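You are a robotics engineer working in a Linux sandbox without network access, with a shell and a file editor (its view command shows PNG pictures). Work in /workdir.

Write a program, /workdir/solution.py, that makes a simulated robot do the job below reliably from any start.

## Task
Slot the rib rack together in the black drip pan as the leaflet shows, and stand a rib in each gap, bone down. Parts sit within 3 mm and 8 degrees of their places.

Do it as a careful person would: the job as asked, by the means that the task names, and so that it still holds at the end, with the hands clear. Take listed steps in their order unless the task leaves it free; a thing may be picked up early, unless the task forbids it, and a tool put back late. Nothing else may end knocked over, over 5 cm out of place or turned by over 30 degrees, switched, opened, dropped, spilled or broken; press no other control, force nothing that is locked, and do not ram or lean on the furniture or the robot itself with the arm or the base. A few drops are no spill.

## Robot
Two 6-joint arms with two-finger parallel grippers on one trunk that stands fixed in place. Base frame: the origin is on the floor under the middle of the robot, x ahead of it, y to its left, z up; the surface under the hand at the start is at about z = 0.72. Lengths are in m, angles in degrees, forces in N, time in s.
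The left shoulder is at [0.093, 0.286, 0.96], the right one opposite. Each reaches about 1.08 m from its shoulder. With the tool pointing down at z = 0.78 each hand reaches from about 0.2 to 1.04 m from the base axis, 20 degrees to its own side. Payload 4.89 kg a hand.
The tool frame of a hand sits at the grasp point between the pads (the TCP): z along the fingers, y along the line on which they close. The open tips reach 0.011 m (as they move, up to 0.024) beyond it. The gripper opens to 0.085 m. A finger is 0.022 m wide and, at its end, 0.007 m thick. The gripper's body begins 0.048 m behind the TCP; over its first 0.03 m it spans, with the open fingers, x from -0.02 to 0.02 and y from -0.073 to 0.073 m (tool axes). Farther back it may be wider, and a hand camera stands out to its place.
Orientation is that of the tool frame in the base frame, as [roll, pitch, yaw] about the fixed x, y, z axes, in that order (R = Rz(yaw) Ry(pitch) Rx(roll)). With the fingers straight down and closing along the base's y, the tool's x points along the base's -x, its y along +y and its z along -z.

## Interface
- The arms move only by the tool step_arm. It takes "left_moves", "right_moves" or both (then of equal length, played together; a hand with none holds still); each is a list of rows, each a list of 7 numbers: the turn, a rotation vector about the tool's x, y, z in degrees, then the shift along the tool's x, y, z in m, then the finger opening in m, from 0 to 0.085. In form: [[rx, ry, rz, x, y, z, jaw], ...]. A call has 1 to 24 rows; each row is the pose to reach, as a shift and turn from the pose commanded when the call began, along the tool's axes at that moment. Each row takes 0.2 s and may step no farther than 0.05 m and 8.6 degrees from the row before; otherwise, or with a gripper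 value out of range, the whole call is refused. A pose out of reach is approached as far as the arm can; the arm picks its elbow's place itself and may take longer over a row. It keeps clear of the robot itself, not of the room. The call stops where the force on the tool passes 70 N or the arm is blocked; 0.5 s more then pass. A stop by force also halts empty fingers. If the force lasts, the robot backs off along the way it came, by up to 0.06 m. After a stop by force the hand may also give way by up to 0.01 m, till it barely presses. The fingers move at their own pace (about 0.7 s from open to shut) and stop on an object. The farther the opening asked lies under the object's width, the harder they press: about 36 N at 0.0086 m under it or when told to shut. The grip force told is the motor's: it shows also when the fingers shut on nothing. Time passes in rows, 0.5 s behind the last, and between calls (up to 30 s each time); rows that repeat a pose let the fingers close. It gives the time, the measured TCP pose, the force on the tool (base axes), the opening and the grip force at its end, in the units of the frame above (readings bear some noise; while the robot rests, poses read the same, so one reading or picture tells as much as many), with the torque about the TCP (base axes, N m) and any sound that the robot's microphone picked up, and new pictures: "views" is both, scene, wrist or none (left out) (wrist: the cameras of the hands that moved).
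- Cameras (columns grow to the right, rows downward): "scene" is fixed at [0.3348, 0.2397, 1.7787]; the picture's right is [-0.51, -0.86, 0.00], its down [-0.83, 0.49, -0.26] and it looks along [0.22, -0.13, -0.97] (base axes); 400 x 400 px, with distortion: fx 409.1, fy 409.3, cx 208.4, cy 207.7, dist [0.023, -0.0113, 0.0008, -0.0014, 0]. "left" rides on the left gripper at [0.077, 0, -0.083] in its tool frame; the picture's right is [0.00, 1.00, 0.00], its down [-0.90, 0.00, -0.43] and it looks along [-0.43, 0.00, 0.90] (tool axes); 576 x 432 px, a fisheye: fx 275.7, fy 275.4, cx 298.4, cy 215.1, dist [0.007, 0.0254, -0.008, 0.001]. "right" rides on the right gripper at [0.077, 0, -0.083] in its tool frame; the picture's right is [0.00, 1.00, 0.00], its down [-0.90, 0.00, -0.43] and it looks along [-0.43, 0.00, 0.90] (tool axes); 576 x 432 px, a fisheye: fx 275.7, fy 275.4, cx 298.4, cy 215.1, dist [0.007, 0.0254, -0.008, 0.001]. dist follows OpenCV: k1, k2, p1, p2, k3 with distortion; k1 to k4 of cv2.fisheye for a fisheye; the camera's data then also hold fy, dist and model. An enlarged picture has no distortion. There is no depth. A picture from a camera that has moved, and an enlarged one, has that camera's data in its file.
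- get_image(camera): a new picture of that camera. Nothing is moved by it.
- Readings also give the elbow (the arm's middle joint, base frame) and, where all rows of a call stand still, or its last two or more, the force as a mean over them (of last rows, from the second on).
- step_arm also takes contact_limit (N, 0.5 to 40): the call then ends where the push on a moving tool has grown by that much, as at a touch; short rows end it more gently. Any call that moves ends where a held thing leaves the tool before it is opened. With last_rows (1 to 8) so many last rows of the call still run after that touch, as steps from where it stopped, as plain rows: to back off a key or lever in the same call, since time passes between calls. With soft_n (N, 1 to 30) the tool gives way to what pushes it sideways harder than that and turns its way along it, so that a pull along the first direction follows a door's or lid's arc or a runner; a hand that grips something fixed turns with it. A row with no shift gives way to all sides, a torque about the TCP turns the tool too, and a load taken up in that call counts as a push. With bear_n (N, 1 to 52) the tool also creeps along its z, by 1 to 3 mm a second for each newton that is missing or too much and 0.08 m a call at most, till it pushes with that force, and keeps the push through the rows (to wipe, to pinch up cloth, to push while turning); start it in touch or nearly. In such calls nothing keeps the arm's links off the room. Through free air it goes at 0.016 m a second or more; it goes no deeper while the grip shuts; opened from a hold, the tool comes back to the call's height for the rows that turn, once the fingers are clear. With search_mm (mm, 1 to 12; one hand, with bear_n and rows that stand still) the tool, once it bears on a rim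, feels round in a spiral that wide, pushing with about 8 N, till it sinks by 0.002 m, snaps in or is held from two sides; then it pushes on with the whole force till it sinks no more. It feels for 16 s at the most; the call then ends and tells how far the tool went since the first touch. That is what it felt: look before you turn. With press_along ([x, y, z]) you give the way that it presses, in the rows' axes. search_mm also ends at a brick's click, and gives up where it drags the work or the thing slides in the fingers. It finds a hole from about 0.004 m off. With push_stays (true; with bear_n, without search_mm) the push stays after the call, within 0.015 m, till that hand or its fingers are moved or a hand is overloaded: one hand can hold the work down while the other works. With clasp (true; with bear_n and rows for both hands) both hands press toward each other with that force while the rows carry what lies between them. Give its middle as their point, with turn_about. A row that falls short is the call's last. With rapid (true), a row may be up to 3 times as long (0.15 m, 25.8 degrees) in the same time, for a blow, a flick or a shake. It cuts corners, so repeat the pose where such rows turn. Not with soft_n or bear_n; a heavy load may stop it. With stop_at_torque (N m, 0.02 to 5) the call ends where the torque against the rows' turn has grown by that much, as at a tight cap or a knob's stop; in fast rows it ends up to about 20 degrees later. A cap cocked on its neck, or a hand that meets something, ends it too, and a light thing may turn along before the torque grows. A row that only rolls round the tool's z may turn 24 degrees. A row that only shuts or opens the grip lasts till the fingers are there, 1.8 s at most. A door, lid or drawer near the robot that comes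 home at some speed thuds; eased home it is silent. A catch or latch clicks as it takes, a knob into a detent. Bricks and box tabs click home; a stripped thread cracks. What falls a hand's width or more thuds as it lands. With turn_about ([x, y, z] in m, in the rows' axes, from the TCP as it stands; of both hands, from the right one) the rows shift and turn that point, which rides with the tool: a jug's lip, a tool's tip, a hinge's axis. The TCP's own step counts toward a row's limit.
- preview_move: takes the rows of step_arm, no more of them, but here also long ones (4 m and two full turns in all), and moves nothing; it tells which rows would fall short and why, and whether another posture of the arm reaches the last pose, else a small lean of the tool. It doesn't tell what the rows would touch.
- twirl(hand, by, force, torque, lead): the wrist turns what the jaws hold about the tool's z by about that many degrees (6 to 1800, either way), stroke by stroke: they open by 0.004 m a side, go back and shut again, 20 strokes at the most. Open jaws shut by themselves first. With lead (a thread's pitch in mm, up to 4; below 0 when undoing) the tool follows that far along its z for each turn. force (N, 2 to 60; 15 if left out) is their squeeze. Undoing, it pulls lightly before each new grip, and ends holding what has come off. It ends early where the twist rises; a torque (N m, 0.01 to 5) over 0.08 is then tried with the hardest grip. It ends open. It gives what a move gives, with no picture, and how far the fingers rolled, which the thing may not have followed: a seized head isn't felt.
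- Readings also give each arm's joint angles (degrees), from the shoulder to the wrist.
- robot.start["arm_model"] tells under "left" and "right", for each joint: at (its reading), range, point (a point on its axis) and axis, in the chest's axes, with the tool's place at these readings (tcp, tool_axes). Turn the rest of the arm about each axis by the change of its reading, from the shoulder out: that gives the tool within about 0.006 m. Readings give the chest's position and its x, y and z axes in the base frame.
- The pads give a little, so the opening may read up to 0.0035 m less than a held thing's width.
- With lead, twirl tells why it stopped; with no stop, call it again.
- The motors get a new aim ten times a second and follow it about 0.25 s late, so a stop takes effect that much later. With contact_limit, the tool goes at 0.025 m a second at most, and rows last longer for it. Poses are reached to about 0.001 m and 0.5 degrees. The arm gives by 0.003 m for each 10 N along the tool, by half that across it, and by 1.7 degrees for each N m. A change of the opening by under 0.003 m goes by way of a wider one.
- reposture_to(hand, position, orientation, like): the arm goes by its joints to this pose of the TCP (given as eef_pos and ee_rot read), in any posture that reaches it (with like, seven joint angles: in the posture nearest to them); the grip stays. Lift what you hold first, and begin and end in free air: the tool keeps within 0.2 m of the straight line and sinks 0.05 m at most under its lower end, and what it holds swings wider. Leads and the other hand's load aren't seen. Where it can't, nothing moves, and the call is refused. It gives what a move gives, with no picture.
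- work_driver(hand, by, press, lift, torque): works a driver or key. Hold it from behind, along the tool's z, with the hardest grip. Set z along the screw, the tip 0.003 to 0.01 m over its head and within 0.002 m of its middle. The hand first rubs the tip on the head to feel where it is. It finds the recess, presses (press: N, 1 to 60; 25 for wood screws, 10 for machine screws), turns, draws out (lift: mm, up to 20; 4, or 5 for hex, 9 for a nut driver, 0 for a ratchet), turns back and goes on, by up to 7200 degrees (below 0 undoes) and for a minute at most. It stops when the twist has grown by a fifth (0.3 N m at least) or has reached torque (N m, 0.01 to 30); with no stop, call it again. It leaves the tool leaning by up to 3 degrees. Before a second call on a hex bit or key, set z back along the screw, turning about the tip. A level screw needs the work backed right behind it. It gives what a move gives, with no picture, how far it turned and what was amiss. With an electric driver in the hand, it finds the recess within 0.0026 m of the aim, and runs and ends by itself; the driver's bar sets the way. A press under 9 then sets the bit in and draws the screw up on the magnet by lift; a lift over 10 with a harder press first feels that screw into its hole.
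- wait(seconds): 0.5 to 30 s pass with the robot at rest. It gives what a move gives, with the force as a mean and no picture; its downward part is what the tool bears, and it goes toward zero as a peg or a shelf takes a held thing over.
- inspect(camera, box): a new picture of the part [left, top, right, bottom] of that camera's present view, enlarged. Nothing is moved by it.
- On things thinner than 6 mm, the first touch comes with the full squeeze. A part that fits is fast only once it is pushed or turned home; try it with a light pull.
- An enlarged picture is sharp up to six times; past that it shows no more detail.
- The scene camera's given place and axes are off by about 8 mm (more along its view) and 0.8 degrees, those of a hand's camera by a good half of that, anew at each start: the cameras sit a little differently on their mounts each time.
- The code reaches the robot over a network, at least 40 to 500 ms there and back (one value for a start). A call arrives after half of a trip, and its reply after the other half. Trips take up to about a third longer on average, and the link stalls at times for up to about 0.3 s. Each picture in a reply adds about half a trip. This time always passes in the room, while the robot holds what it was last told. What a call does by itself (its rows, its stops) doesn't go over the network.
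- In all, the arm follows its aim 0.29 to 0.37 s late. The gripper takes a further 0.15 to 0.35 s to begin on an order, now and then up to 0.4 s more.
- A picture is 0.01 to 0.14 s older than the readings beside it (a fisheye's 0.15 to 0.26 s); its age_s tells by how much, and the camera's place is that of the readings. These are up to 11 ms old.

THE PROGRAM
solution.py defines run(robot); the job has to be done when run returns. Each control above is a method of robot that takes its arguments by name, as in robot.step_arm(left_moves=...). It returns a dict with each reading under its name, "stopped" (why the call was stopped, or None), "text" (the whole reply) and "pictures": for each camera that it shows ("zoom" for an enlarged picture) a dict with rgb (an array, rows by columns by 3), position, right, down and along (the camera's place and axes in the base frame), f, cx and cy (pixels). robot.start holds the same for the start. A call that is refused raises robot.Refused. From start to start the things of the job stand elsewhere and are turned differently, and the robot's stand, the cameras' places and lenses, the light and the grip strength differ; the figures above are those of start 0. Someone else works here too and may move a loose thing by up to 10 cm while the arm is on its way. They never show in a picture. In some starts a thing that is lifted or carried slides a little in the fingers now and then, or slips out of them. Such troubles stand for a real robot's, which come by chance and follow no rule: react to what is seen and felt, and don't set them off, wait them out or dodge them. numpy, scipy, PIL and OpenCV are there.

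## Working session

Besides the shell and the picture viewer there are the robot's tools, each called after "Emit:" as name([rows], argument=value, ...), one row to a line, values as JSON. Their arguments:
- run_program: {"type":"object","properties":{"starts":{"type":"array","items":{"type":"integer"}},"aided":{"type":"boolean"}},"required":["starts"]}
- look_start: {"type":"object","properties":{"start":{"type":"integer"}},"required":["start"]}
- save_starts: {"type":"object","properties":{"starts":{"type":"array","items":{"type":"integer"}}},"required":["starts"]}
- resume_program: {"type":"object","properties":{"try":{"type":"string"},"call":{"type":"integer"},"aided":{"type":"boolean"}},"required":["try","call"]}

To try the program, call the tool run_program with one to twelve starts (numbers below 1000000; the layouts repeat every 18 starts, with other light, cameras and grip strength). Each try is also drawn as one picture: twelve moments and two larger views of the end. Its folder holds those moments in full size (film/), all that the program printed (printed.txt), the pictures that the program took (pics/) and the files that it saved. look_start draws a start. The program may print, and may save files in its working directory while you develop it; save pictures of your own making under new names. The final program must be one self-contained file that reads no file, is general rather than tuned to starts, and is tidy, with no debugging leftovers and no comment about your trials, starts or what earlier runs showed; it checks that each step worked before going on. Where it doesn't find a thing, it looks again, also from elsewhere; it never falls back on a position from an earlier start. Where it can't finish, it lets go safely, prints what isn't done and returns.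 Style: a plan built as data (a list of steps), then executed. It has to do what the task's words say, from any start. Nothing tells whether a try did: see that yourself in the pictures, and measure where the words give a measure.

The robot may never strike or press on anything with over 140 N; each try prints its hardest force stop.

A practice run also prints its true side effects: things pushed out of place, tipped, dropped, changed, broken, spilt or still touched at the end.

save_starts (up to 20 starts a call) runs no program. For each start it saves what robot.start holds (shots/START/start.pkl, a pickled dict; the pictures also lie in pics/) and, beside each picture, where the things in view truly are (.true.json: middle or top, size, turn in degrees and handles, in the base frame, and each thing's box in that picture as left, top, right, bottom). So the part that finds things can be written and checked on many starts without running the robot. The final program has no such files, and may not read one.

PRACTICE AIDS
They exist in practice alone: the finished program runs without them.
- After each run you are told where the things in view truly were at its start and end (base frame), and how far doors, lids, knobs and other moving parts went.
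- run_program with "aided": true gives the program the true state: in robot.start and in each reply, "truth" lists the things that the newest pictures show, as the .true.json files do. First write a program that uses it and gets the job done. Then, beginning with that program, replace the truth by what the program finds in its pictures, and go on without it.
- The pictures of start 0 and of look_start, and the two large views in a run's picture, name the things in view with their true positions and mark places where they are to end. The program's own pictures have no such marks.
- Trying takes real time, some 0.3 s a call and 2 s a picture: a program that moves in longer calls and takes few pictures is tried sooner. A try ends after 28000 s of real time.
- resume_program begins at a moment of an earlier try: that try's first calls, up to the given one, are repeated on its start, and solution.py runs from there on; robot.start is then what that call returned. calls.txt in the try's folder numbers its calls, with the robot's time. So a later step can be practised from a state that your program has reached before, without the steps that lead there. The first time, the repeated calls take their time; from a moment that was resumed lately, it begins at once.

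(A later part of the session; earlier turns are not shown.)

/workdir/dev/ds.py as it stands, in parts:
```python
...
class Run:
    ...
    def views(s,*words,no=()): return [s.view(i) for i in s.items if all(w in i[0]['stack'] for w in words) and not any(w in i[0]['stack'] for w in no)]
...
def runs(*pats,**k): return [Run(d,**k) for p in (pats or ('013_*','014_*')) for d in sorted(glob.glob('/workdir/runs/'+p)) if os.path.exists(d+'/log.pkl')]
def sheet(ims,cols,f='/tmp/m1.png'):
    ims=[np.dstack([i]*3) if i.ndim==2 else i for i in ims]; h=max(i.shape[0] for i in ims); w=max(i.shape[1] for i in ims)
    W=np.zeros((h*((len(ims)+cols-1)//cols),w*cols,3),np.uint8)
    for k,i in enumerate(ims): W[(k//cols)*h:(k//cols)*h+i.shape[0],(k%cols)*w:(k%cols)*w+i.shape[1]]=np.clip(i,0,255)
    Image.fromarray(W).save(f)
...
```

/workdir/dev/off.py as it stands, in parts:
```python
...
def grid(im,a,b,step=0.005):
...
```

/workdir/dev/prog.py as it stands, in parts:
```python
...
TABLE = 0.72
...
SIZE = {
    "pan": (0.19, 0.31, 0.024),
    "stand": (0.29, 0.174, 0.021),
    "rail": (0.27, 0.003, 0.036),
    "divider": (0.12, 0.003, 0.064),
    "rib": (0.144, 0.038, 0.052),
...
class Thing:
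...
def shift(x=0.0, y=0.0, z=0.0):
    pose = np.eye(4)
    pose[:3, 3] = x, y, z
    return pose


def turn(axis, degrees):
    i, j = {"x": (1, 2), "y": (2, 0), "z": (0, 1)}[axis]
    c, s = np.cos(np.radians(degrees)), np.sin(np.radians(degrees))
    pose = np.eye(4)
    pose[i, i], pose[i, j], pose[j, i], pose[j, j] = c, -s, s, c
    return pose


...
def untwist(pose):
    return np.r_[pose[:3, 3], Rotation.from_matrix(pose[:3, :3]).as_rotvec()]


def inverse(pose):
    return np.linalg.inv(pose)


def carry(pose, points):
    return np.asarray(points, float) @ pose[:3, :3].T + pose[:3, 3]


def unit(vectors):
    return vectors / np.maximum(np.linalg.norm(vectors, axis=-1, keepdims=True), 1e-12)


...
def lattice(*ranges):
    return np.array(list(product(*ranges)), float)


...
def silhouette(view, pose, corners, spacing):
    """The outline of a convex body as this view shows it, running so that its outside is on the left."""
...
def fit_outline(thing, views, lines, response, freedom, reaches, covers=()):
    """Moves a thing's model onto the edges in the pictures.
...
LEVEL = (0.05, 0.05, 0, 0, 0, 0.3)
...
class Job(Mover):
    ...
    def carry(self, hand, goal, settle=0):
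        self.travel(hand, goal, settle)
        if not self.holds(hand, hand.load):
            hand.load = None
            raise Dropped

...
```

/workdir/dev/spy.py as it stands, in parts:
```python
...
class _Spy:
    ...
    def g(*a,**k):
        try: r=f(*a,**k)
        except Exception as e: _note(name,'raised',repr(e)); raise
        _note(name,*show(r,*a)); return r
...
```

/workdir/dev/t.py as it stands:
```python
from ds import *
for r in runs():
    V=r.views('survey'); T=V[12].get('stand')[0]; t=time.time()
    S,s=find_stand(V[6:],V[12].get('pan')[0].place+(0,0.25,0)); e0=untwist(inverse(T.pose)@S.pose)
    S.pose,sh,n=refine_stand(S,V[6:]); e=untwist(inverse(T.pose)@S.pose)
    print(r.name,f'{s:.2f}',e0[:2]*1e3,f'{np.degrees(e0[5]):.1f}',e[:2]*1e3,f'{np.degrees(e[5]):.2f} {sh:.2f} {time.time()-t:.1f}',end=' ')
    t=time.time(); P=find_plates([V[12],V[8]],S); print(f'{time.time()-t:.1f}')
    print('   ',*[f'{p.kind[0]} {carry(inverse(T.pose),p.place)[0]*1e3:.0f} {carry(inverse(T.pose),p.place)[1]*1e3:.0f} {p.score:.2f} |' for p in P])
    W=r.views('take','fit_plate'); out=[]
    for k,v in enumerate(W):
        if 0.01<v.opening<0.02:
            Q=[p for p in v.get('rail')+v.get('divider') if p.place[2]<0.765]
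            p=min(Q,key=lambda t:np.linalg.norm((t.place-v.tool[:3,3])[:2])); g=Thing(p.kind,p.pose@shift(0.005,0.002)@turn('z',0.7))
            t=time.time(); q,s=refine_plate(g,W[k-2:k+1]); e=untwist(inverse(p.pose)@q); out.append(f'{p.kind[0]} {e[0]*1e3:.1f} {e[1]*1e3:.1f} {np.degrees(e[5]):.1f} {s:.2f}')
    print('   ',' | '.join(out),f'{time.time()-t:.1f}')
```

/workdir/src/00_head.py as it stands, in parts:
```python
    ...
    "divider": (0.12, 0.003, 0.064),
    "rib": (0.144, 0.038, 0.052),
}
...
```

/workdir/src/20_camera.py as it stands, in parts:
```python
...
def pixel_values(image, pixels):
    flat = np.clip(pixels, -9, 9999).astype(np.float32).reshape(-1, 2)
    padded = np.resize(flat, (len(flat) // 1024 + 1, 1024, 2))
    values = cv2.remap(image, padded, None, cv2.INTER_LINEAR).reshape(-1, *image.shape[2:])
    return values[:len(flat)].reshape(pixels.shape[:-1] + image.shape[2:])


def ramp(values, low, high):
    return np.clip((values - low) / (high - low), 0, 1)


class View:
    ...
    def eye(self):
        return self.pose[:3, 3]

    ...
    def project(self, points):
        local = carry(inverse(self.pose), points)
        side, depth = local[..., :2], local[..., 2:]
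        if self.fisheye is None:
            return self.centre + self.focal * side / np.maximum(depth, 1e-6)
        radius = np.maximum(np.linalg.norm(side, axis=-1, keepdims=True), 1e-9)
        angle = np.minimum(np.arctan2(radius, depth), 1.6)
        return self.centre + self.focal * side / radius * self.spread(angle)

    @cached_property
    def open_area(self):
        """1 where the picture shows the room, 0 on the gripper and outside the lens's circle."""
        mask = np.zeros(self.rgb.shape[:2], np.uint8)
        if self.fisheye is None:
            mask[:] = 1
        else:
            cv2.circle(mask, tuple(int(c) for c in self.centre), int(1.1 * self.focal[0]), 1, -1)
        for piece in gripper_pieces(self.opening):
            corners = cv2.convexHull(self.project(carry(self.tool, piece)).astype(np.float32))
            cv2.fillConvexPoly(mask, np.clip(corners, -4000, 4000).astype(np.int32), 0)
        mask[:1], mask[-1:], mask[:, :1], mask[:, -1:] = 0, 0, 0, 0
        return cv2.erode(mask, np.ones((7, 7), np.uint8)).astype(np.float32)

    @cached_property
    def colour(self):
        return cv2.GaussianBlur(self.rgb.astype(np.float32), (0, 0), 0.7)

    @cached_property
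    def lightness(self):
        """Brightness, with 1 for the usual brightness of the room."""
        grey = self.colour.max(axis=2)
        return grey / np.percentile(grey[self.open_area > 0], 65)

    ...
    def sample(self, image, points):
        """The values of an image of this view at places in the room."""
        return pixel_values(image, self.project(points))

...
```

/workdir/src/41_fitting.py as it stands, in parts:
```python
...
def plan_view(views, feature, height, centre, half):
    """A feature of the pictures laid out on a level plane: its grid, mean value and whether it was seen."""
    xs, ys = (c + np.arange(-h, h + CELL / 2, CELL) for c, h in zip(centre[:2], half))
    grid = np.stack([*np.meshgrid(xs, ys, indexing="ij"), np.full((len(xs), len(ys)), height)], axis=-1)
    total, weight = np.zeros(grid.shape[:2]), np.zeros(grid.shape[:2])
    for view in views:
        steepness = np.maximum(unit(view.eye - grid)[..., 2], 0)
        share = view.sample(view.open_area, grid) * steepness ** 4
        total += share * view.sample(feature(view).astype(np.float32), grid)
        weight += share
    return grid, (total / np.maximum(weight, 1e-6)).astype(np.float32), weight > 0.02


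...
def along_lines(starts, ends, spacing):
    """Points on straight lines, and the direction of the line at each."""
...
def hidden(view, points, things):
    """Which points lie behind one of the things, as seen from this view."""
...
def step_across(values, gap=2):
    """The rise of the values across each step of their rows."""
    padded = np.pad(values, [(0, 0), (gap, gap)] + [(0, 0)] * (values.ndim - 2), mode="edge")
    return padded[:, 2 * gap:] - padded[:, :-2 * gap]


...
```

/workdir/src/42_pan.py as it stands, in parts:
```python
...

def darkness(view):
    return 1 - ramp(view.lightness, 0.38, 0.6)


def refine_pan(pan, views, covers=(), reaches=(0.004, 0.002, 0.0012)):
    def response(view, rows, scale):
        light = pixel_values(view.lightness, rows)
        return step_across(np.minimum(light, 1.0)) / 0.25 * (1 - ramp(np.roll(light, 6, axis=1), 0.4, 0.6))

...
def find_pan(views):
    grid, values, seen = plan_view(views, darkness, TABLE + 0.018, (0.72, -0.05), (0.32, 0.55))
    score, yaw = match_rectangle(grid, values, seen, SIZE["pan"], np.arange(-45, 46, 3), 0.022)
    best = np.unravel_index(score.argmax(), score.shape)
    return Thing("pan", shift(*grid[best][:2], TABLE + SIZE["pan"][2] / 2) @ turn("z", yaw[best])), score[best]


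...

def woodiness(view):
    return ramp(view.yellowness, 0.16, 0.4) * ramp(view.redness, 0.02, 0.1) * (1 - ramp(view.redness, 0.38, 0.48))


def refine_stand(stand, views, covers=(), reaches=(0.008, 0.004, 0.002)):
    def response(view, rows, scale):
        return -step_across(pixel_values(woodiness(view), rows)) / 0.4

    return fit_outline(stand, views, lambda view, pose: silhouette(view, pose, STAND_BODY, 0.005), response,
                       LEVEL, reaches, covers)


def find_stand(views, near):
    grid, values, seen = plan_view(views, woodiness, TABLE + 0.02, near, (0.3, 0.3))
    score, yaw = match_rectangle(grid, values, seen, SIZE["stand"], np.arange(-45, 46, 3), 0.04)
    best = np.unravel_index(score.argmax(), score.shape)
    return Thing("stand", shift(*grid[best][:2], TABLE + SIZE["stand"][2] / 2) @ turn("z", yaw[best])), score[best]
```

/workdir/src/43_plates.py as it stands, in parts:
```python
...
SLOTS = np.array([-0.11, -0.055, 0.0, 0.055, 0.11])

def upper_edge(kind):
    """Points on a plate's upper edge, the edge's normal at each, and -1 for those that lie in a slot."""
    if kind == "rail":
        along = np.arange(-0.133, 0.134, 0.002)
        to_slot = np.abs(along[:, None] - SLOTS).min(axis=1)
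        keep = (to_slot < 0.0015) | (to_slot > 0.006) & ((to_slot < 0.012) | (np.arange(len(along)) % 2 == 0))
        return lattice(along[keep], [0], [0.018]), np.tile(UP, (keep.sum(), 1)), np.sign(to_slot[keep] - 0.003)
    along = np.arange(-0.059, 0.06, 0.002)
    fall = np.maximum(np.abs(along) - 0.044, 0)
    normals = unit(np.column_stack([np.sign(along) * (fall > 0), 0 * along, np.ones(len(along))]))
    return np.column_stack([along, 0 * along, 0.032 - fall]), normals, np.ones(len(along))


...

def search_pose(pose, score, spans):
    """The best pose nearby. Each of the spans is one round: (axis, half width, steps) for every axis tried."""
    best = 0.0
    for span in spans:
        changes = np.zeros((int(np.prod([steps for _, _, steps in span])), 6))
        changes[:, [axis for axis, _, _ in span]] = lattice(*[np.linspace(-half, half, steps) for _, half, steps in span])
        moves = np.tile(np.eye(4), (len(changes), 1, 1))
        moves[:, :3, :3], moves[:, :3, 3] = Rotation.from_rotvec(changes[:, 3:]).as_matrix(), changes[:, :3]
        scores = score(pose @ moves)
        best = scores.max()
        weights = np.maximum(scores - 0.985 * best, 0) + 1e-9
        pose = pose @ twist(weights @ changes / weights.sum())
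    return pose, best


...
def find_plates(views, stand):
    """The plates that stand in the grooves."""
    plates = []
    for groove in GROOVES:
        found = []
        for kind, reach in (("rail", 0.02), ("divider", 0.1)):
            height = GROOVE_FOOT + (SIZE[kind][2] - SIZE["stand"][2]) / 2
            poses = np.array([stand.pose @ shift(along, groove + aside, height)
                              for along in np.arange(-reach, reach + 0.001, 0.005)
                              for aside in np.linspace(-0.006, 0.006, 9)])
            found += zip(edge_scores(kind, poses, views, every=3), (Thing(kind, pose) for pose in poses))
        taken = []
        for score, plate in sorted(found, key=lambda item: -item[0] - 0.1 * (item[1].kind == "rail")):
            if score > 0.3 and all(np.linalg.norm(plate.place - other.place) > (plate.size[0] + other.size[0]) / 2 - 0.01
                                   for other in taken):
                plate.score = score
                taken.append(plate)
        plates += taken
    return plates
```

```bash
cd /workdir; python3 - <<'E'
p='/workdir/src/43_plates.py'; s=open(p).read()
a=s.index('def upper_edge'); b=s.index('def search_pose')
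s=s[:a]+'''def upper_edge(kind, eye, spacing):
    """Points on a plate's upper edge, weighted by how well they show from the eye.

    Points in the slots and just beyond the ends, where no edge may show, have negative weights.
    """
    half, _, top = np.array(SIZE[kind]) / 2
    cut = 0.016 if kind == "divider" else 0.0
    corners = np.array([(half - cut, 0, top), (half, 0, top - cut - 1e-4), (half, 0, 0.013 - top)])
    ring = np.vstack([corners[::-1] * [-1, 1, 1], corners])
    points, directions = along_lines(ring[:-1], ring[1:], spacing)
    facing = (unit(eye - points) * np.cross(directions, (0, 1, 0))).sum(axis=1)
    weights = ramp(facing, 0.15, 0.6) * np.where(np.abs(directions[:, 2]) > 0.9, 0.2, 1) * spacing / 0.002
    bearing = (ring[:, 0] - eye[0]) / np.maximum(eye[2] - ring[:, 2], 0.01)
    outward = lattice((0.001, 0.002, 0.003, 0.005, 0.007, 0.009), [0], [0])
    gaps = [ring[bearing.argmin()] - outward, ring[bearing.argmax()] + outward]
    if kind == "rail":
        weights *= np.abs(points[:, :1] - SLOTS).min(axis=1) > 0.005
        gaps += [lattice(slot + np.array([-0.0015, 0, 0.0015]), [0], [top]) for slot in SLOTS]
    gaps = np.vstack(gaps)
    weights = np.r_[weights, -ramp(unit(eye - gaps)[:, 2], 0.15, 0.6)]
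    points = np.vstack([points, gaps])
    return points, weights * np.minimum(0.2 / np.linalg.norm(eye - points, axis=1), 1) ** 2


def edge_scores(kind, poses, views, covers=(), spacing=0.002):
    """For each of these poses of a plate, the share of its upper edge that shows as a bright line."""
    middle = poses[len(poses) // 2]
    total, shown = np.zeros(len(poses)), 0.0
    for view in views:
        points, weights = upper_edge(kind, carry(inverse(middle), view.eye), spacing)
        world = points @ poses[:, :3, :3].transpose(0, 2, 1) + poses[:, None, :3, 3]
        pixels = view.project(world)
        side = view.project(world + 0.0015 * poses[:, None, :3, 1]) - pixels
        side += 2.5 * unit(side)
        flanks = np.maximum(pixel_values(view.sheen, pixels + side), pixel_values(view.sheen, pixels - side))
        core = (pixel_values(view.sheen, pixels + 0.25 * side) + pixel_values(view.sheen, pixels - 0.25 * side)) / 2
        line = np.tanh(np.maximum(core - flanks, 0) / 0.25)
        weights = weights * ~hidden(view, carry(middle, points), covers) * pixel_values(view.open_area, pixels)
        total += (weights * (line - 0.35)).sum(axis=1)
        shown += np.maximum(weights, 0).sum(axis=1).max()
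    return 0.35 + total / max(shown, 12)


'''+s[b:]
s=s.replace("edge_scores(kind, poses, views, every=3)","edge_scores(kind, poses, views, spacing=0.005)").replace("if score > 0.3 and","if score > 0.45 and")
open(p,'w').write(s)
p='/workdir/src/42_pan.py'; s=open(p).read()
a=s.index('    return Thing("stand"')
s=s[:a]+'''    rough = shift(*grid[best][:2], TABLE + SIZE["stand"][2] / 2) @ turn("z", yaw[best])
    # The dividers hide one side of the stand, so places to both sides are tried too.
    fits = [refine_stand(Thing("stand", rough @ shift(y=aside)), views) for aside in np.linspace(-0.036, 0.036, 7)]
    pose, share, _ = max(fits, key=lambda fit: fit[1])
    return Thing("stand", pose), share * (score[best] > 0.25)
'''
s=s.replace('''    def response(view, rows, scale):
        return -step_across(pixel_values(woodiness(view), rows)) / 0.4
''','''    def response(view, rows, scale):
        return -step_across(pixel_values(view.woodiness, rows)) / 0.4
''').replace('''def woodiness(view):
    return ramp(view.yellowness, 0.16, 0.4) * ramp(view.redness, 0.02, 0.1) * (1 - ramp(view.redness, 0.38, 0.48))


''','').replace("plan_view(views, woodiness,",'plan_view(views, "woodiness",').replace('''def darkness(view):
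    return 1 - ramp(view.lightness, 0.38, 0.6)


''','').replace("plan_view(views, darkness,",'plan_view(views, "darkness",')
open(p,'w').write(s)
p='/workdir/src/41_fitting.py'; s=open(p).read()
s=s.replace("view.sample(feature(view).astype(np.float32), grid)","view.sample(getattr(view, feature), grid)")
open(p,'w').write(s)
p='/workdir/src/20_camera.py'; s=open(p).read()
a=s.index('    @cached_property\n    def yellowness'); b=s.index('    @cached_property\n    def sheen')
s=s[:a]+'''    @cached_property
    def darkness(self):
        return 1 - ramp(self.lightness, 0.38, 0.6)

    @cached_property
    def woodiness(self):
        red, green, blue = np.moveaxis(self.colour, 2, 0)
        yellow = (np.minimum(red, green) - blue) / (green + 12)
        return ramp(yellow, 0.16, 0.4) * ramp(self.redness, 0.02, 0.1) * (1 - ramp(self.redness, 0.38, 0.48))

'''+s[b:]
s=s.replace("return grey / np.percentile(grey[self.open_area > 0], 65)","return grey / float(np.percentile(grey[self.open_area > 0], 65))")
open(p,'w').write(s)
E
cd dev; sed -i 's/S,s=find_stand(V\[6:\]/S,s=find_stand([V[12],V[8],V[6]]/' t.py; python3 t.py
```

```text
013_start38 0.60 [ 0.62 -1.8 ] -0.3 [ 0.46 -1.74] -0.33 0.63 0.4 0.1
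    r 0 -70 0.91 | r 0 -35 0.95 | d -75 0 1.00 | d 75 -1 0.66 | d -74 35 0.77 | d 76 34 0.63 | d -74 70 0.74 |
    r 0.5 0.5 -0.0 0.94 | r -1.8 0.1 -0.2 0.94 | d 1.4 -0.4 -0.2 1.01 | d 2.5 3.4 0.8 0.75 | d 0.7 -0.1 0.4 0.96 | d 1.7 3.4 0.5 0.82 | d -0.6 0.2 0.0 0.95 0.1
014_start36 0.59 [ 1.42 -1.63] -0.1 [ 1.12 -1.69] -0.07 0.61 0.4 0.1
    r 21 -70 0.85 | r 1 -35 0.88 | d 76 -0 0.83 | d -74 -0 0.76 | d 76 35 0.73 | d -79 35 0.65 | d -79 70 0.54 |
    r -0.0 0.2 0.1 0.95 | r 0.3 0.1 0.1 0.95 | d 1.1 0.4 0.5 1.03 | d 1.0 -0.3 -0.0 0.71 | d 1.1 0.4 0.4 1.03 | d 0.0 0.3 -0.2 1.01 | d 0.7 0.4 0.4 0.80 0.1
014_start41 0.64 [ 0.24 -0.41] -0.3 [-0.04 -0.89] -0.25 0.65 0.3 0.1
    r -0 -69 0.91 | r -0 -34 0.92 | d -75 1 0.91 | d 75 0 0.69 | d -75 36 0.73 | d 75 35 0.64 |
    r -0.1 0.9 0.1 0.94 | r -0.1 0.8 0.0 0.95 | d 0.3 0.5 0.2 1.03 | d -0.6 0.3 -0.0 0.83 | d 1.0 0.6 -0.3 1.02 | d 0.2 0.7 -0.0 0.63 | d 0.7 1.3 0.5 0.79 0.0
014_start43 0.71 [ 0.18 -0.9 ] -0.1 [ 0.25 -0.98] -0.16 0.70 0.3 0.1
    r -5 -69 0.85 | r 0 -34 0.88 | d 75 0 0.83 | d -75 -1 0.70 | d 75 34 0.72 | d -75 34 0.57 | d -75 71 0.48 |
    r -0.5 0.0 0.1 0.93 | r -1.3 0.3 0.1 0.93 | d -0.1 -0.5 -0.4 1.01 | d -0.2 -0.4 -0.3 0.74 | d 0.0 -0.3 -0.3 1.01 | d -0.0 -0.0 -0.1 0.58 | d -1.1 -0.2 -0.0 0.77 0.1
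014_start45 0.63 [-0.62 -2.2 ] -0.2 [-0.73 -1.95] -0.05 0.59 0.3 0.1
    r 9 -70 0.86 | r 4 -35 0.87 | d -76 -0 0.83 | d 69 -1 0.73 | d 74 34 0.64 | d -76 35 0.57 |
    r -0.7 0.6 0.3 0.94 | r -0.7 0.5 0.4 0.94 | d 0.5 1.3 0.5 1.03 | d 0.2 0.3 0.5 1.03 | d 0.1 1.2 0.3 1.03 | d -0.1 0.4 0.4 0.93 | d -0.0 1.4 0.3 0.86 0.1
014_start48 0.69 [ 0.78 -1.33] 0.1 [ 0.71 -1.3 ] 0.11 0.65 0.3 0.1
    r 1 -70 0.90 | r 1 -35 0.94 | d -74 0 0.99 | d 76 0 0.53 | d -74 35 0.75 | d -74 70 0.64 |
    r 0.7 0.4 0.3 0.93 | r 0.7 0.4 0.2 0.93 | d 2.1 0.0 0.2 0.96 | d 3.9 3.3 0.6 0.86 0.0
014_start50 0.62 [ 1.14 -1.08] -0.3 [ 0.97 -1.09] -0.50 0.62 0.2 0.1
    r 10 -70 0.86 | r 1 -35 0.88 | d 76 -0 0.79 | d -74 -0 0.68 | d 76 35 0.60 | d -74 35 0.60 | d -73 71 0.64 |
    r -1.0 -0.5 -0.2 0.93 | r -0.8 -0.8 -0.2 0.94 | d 0.8 -0.3 -0.5 1.01 | d -0.1 -0.3 -0.3 0.72 | d -0.0 -0.6 -0.3 1.01 | d -1.9 -0.3 -0.0 1.01 | d -1.6 -0.4 -0.4 0.79 0.0
014_start53 0.73 [ 0.55 -1.06] -0.4 [ 0.48 -1.11] -0.50 0.72 0.2 0.1
    r 5 -71 0.85 | r 0 -36 0.86 | d 75 -0 0.83 | d -75 -0 0.69 | d 76 35 0.66 | d -74 35 0.62 | d -74 70 0.66 |
    r -0.7 -0.0 -0.3 0.93 | r -0.6 -0.0 -0.3 0.96 | d 0.4 -0.1 -0.5 1.02 | d 0.9 0.2 -0.3 0.72 | d 0.1 -0.2 -0.6 0.99 | d -1.4 -0.2 0.0 1.01 | d -0.9 -0.0 -0.7 0.80 0.0
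```

```bash
cd /workdir/dev; cat >> ds.py <<'E'
def crop(v,pose,half=0.095,n=420,lines=(),img=None):
    c=pose[:3,3]; z=unit(c-v.eye); x=unit(pose[:3,0]-z*(z@pose[:3,0])); y=np.cross(z,x); g=np.linspace(-half,half,n)
    W=c+g[None,:,None]*x+g[:,None,None]*y
    im=np.ascontiguousarray(np.clip(v.sample(v.rgb if img is None else img,W),0,255).astype(np.uint8))
    if im.ndim==2: im=np.dstack([im]*3)
    for P,col in lines:
        r=P-v.eye; r=r/(r@z)[:,None]*np.linalg.norm(c-v.eye)+v.eye-c
        for a,b in zip(r@x,r@y): cv2.circle(im,(int(round((a+half)/2/half*(n-1))),int(round((b+half)/2/half*(n-1)))),1,col,-1)
    return im
E
cat > t.py <<'E'
from ds import *
r=runs('014_start43')[0]; ims=[]
V=r.views('survey'); W=r.views('take','stand_rib'); C=r.views('check_pan','fit_plate')
box=lattice((-0.06,0.06),(-0.019,0.019),(-0.026,0.026))
for v in [V[0],V[1],V[2],V[3],V[4],V[5],W[0],W[1],C[-1],C[-2],W[3],W[4]]:
    t=min(v.get('rib'),key=lambda t:np.linalg.norm(t.place-v.eye))
    ims.append(crop(v,t.pose,lines=[(carry(t.pose,silhouette(v,t.pose,box,0.004)[0]),(0,255,0))]))
sheet(ims,4)
print([t for t in r.log[5]['truth'] if 'rib' in t['name']][:1] if 'truth' in r.log[5] else '')
E
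python3 t.py
```

```text
[{'name': 'rubbed beef rib', 'centre': [0.677, -0.202, 0.75], 'size': [0.144, 0.038, 0.052], 'yaw': -87.0, 'tilt': 0, 'foot_top_z': [0.724, 0.776]}]
```

View /tmp/m1.png

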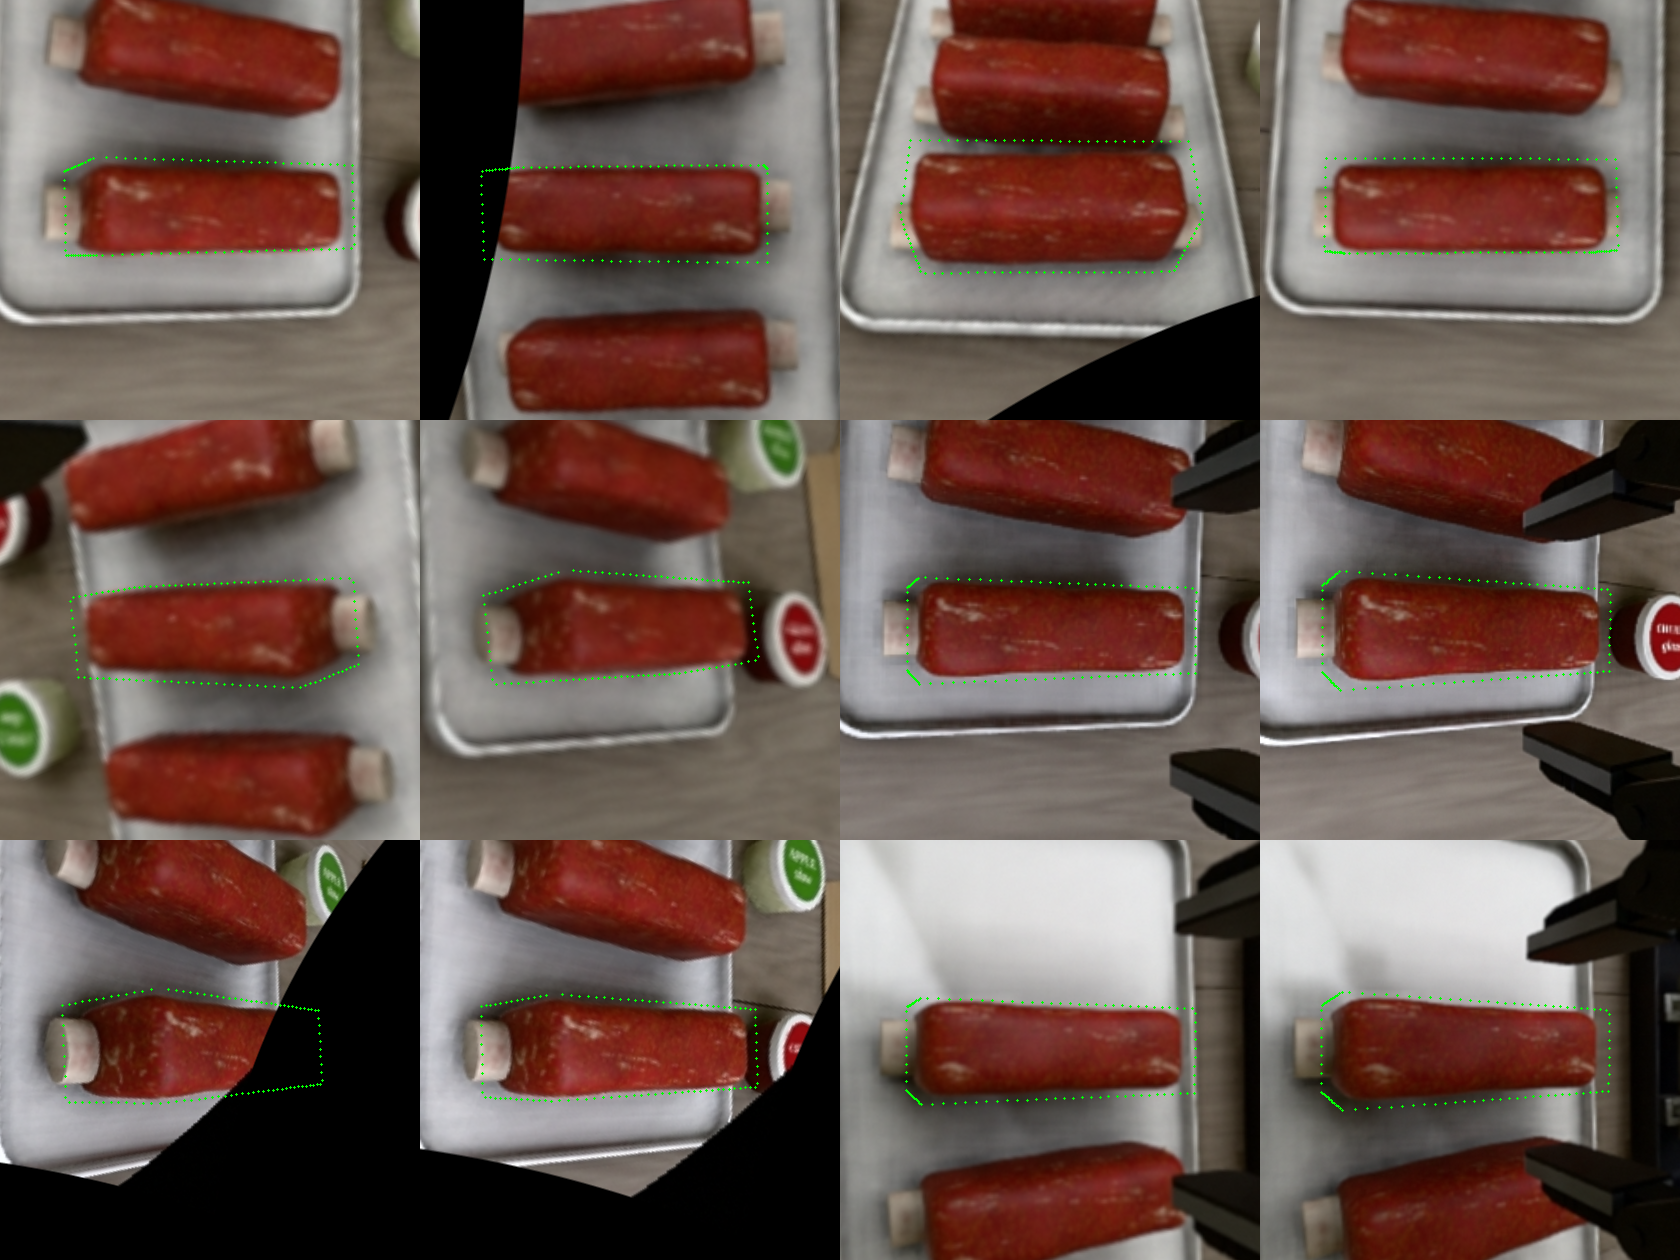

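```bash
cd /workdir; cat > src/44_ribs.py <<'E'
# ---------------------------------------------------------------- the ribs

def rounded_block(size, radius):
    """Points on a block with round edges and corners."""
    ball = unit(lattice(*[(0, 0.42, 1)] * 3)[1:])
    corner = np.array(size) / 2 - radius + radius * ball
    return np.vstack([corner * signs for signs in lattice(*[(1, -1)] * 3)])


RIB_BODY = rounded_block((0.114, 0.038, 0.052), 0.009)
BONE = shift(z=-0.014)


def refine_rib(rib, views, covers=(), freedom=LEVEL, reaches=(0.008, 0.004, 0.002, 0.0012)):
    def response(view, rows, scale):
        red = pixel_values(view.redness, rows)
        change = np.linalg.norm(step_across(pixel_values(view.colour, rows)), axis=-1)
        inside, outside = np.roll(red, 5, axis=1), np.roll(red, -5, axis=1)
        return change / 40 * ramp(inside, 0.3, 0.5) * ramp(inside - outside, 0.03, 0.25)

    def lines(view, pose):
        points, directions = silhouette(view, pose, RIB_BODY, 0.003)
        shown = ~hidden(view, carry(pose, points), [Thing("bone", pose @ BONE)])
        return points[shown], directions[shown]

    return fit_outline(rib, views, lines, response, freedom, reaches, covers)
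E
sed -i 's/    "rib": (0.144, 0.038, 0.052),/    "rib": (0.144, 0.038, 0.052),\n    "bone": (0.144, 0.026, 0.018),/' src/00_head.py
cd dev; cat > t.py <<'E'
from ds import *
data=[]
for r in runs():
    V=r.views('survey')[:6]
    for t in V[0].get('rib')[:2]:
        data.append((t,V,[o for o in V[0].get('rib') if o is not t]))
    W=r.views('take','stand_rib')
    for k,v in enumerate(W):
        if v.opening>0.045 and k and W[k-1].tool[2,3]>v.tool[2,3]+0.01 and W[k-1].opening>0.045:
            t=min(v.get('rib'),key=lambda t:np.linalg.norm(t.place-v.tool[:3,3])); data.append((t,W[k-1:k+1],[o for o in v.get('rib') if o is not t]))
print(len(data))
for size,rad in(((0.114,0.038,0.052),0.009),((0.112,0.038,0.052),0.009),((0.116,0.038,0.052),0.009),((0.114,0.038,0.052),0.011),((0.114,0.038,0.052),0.007),((0.114,0.037,0.052),0.009),((0.114,0.039,0.052),0.009),((0.114,0.038,0.05),0.009)):
    prog.RIB_BODY=rounded_block(size,rad); E=[]
    for t,V,C in data:
        q,sh,n=refine_rib(Thing('rib',t.pose@shift(0.002,0.002)),V,C,reaches=(0.004,0.002,0.001)); e=untwist(inverse(t.pose)@q); E.append([e[0]*1e3,e[1]*1e3,np.degrees(e[5]),sh,len(V)])
    E=np.array(E)
    print(size,rad,*[f'{E[m,:4].mean(0)} {E[m,:3].std(0)}' for m in(E[:,4]>2,E[:,4]==2)])
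E
python3 t.py
```

```text
40
(0.114, 0.038, 0.052) 0.009 [ 0.03  0.96 -0.1   0.38] [1.11 1.07 0.55] [-0.9   0.57 -0.12  0.51] [0.77 0.81 0.62]
(0.112, 0.038, 0.052) 0.009 [ 1.13  0.87 -0.13  0.36] [1.48 0.94 0.71] [-0.76  0.65 -0.22  0.48] [1.34 0.88 0.5 ]
(0.116, 0.038, 0.052) 0.009 [-0.19  0.91 -0.15  0.42] [0.52 0.88 0.64] [-0.7   0.55  0.01  0.55] [0.72 0.79 0.66]
(0.114, 0.038, 0.052) 0.011 [ 1.39  0.38 -0.05  0.44] [0.81 0.79 0.51] [ 0.71  0.4  -0.22  0.51] [1.46 0.69 0.37]
(0.114, 0.038, 0.052) 0.007 [-0.17  1.42 -0.18  0.34] [0.75 0.94 0.71] [-0.65  1.    0.59  0.49] [0.8  0.66 0.63]
(0.114, 0.037, 0.052) 0.009 [ 0.21  0.44 -0.14  0.46] [1.19 0.72 0.5 ] [-1.55  0.26 -0.2   0.68] [0.91 0.52 0.29]
(0.114, 0.039, 0.052) 0.009 [-0.12  1.68 -0.05  0.37] [0.99 1.12 0.72] [-0.18  1.24  0.23  0.47] [0.57 0.68 0.81]
(0.114, 0.038, 0.05) 0.009 [ 0.5   0.54 -0.02  0.42] [1.16 0.91 0.36] [-0.61  0.46 -0.23  0.52] [0.98 0.75 0.44]
```

```bash
cd /workdir/dev; cat > t2.py <<'E'
exec(open('t.py').read().split('print(len')[0])
data=data[::2]
def ev(p):
    L,W,H,r,dz,rx=p
    ball=unit(lattice(*[(0,0.42,1)]*3)[1:]); rr=np.array([rx,r,r]); c=np.array([L,W,H])/2-rr+rr*ball
    prog.RIB_BODY=(np.vstack([c*s for s in lattice(*[(1,-1)]*3)])+[0,0,dz])/1000; E=[]
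    for t,V,C in data:
        q,sh,n=refine_rib(Thing('rib',t.pose),V,C,reaches=(0.003,0.0012)); e=untwist(inverse(t.pose)@q); E.append([e[0]*1e3,e[1]*1e3,np.degrees(e[5]),sh])
    return np.array(E)
p=np.array([116,37,51,10,0,10.]); best=ev(p)[:,3].mean()
for step in(1,1,0.5):
    for k in range(6):
        for sg in(1,-1):
            while True:
                q=p.copy(); q[k]+=sg*step; s=ev(q)[:,3].mean()
                if s>best: best,p=s,q
                else: break
    E=ev(p); print(p,best,E.mean(0),E.std(0))
ims=[]
for t,V,C in data[:6]:
    for v in V[-2:]: ims.append(crop(v,t.pose,lines=[(carry(t.pose,silhouette(v,t.pose,prog.RIB_BODY,0.004)[0]),(0,255,0))]))
sheet(ims,4)
E
time python3 t2.py
```

```text
[118.  36.  51.  10.   0.   8.] 0.8942894018458996 [-0.45  0.32 -0.08  0.89] [0.67 0.57 0.22 0.1 ]
[118.  36.  50.  10.   0.   8.] 0.8995355274571704 [-0.39  0.34 -0.07  0.9 ] [0.58 0.57 0.22 0.09]
[118.   36.   50.5  10.    0.    8. ] 0.9006224890957755 [-0.42  0.33 -0.08  0.9 ] [0.62 0.57 0.22 0.09]
real	0m16.270s
user	0m16.020s
sys	0m0.420s
```

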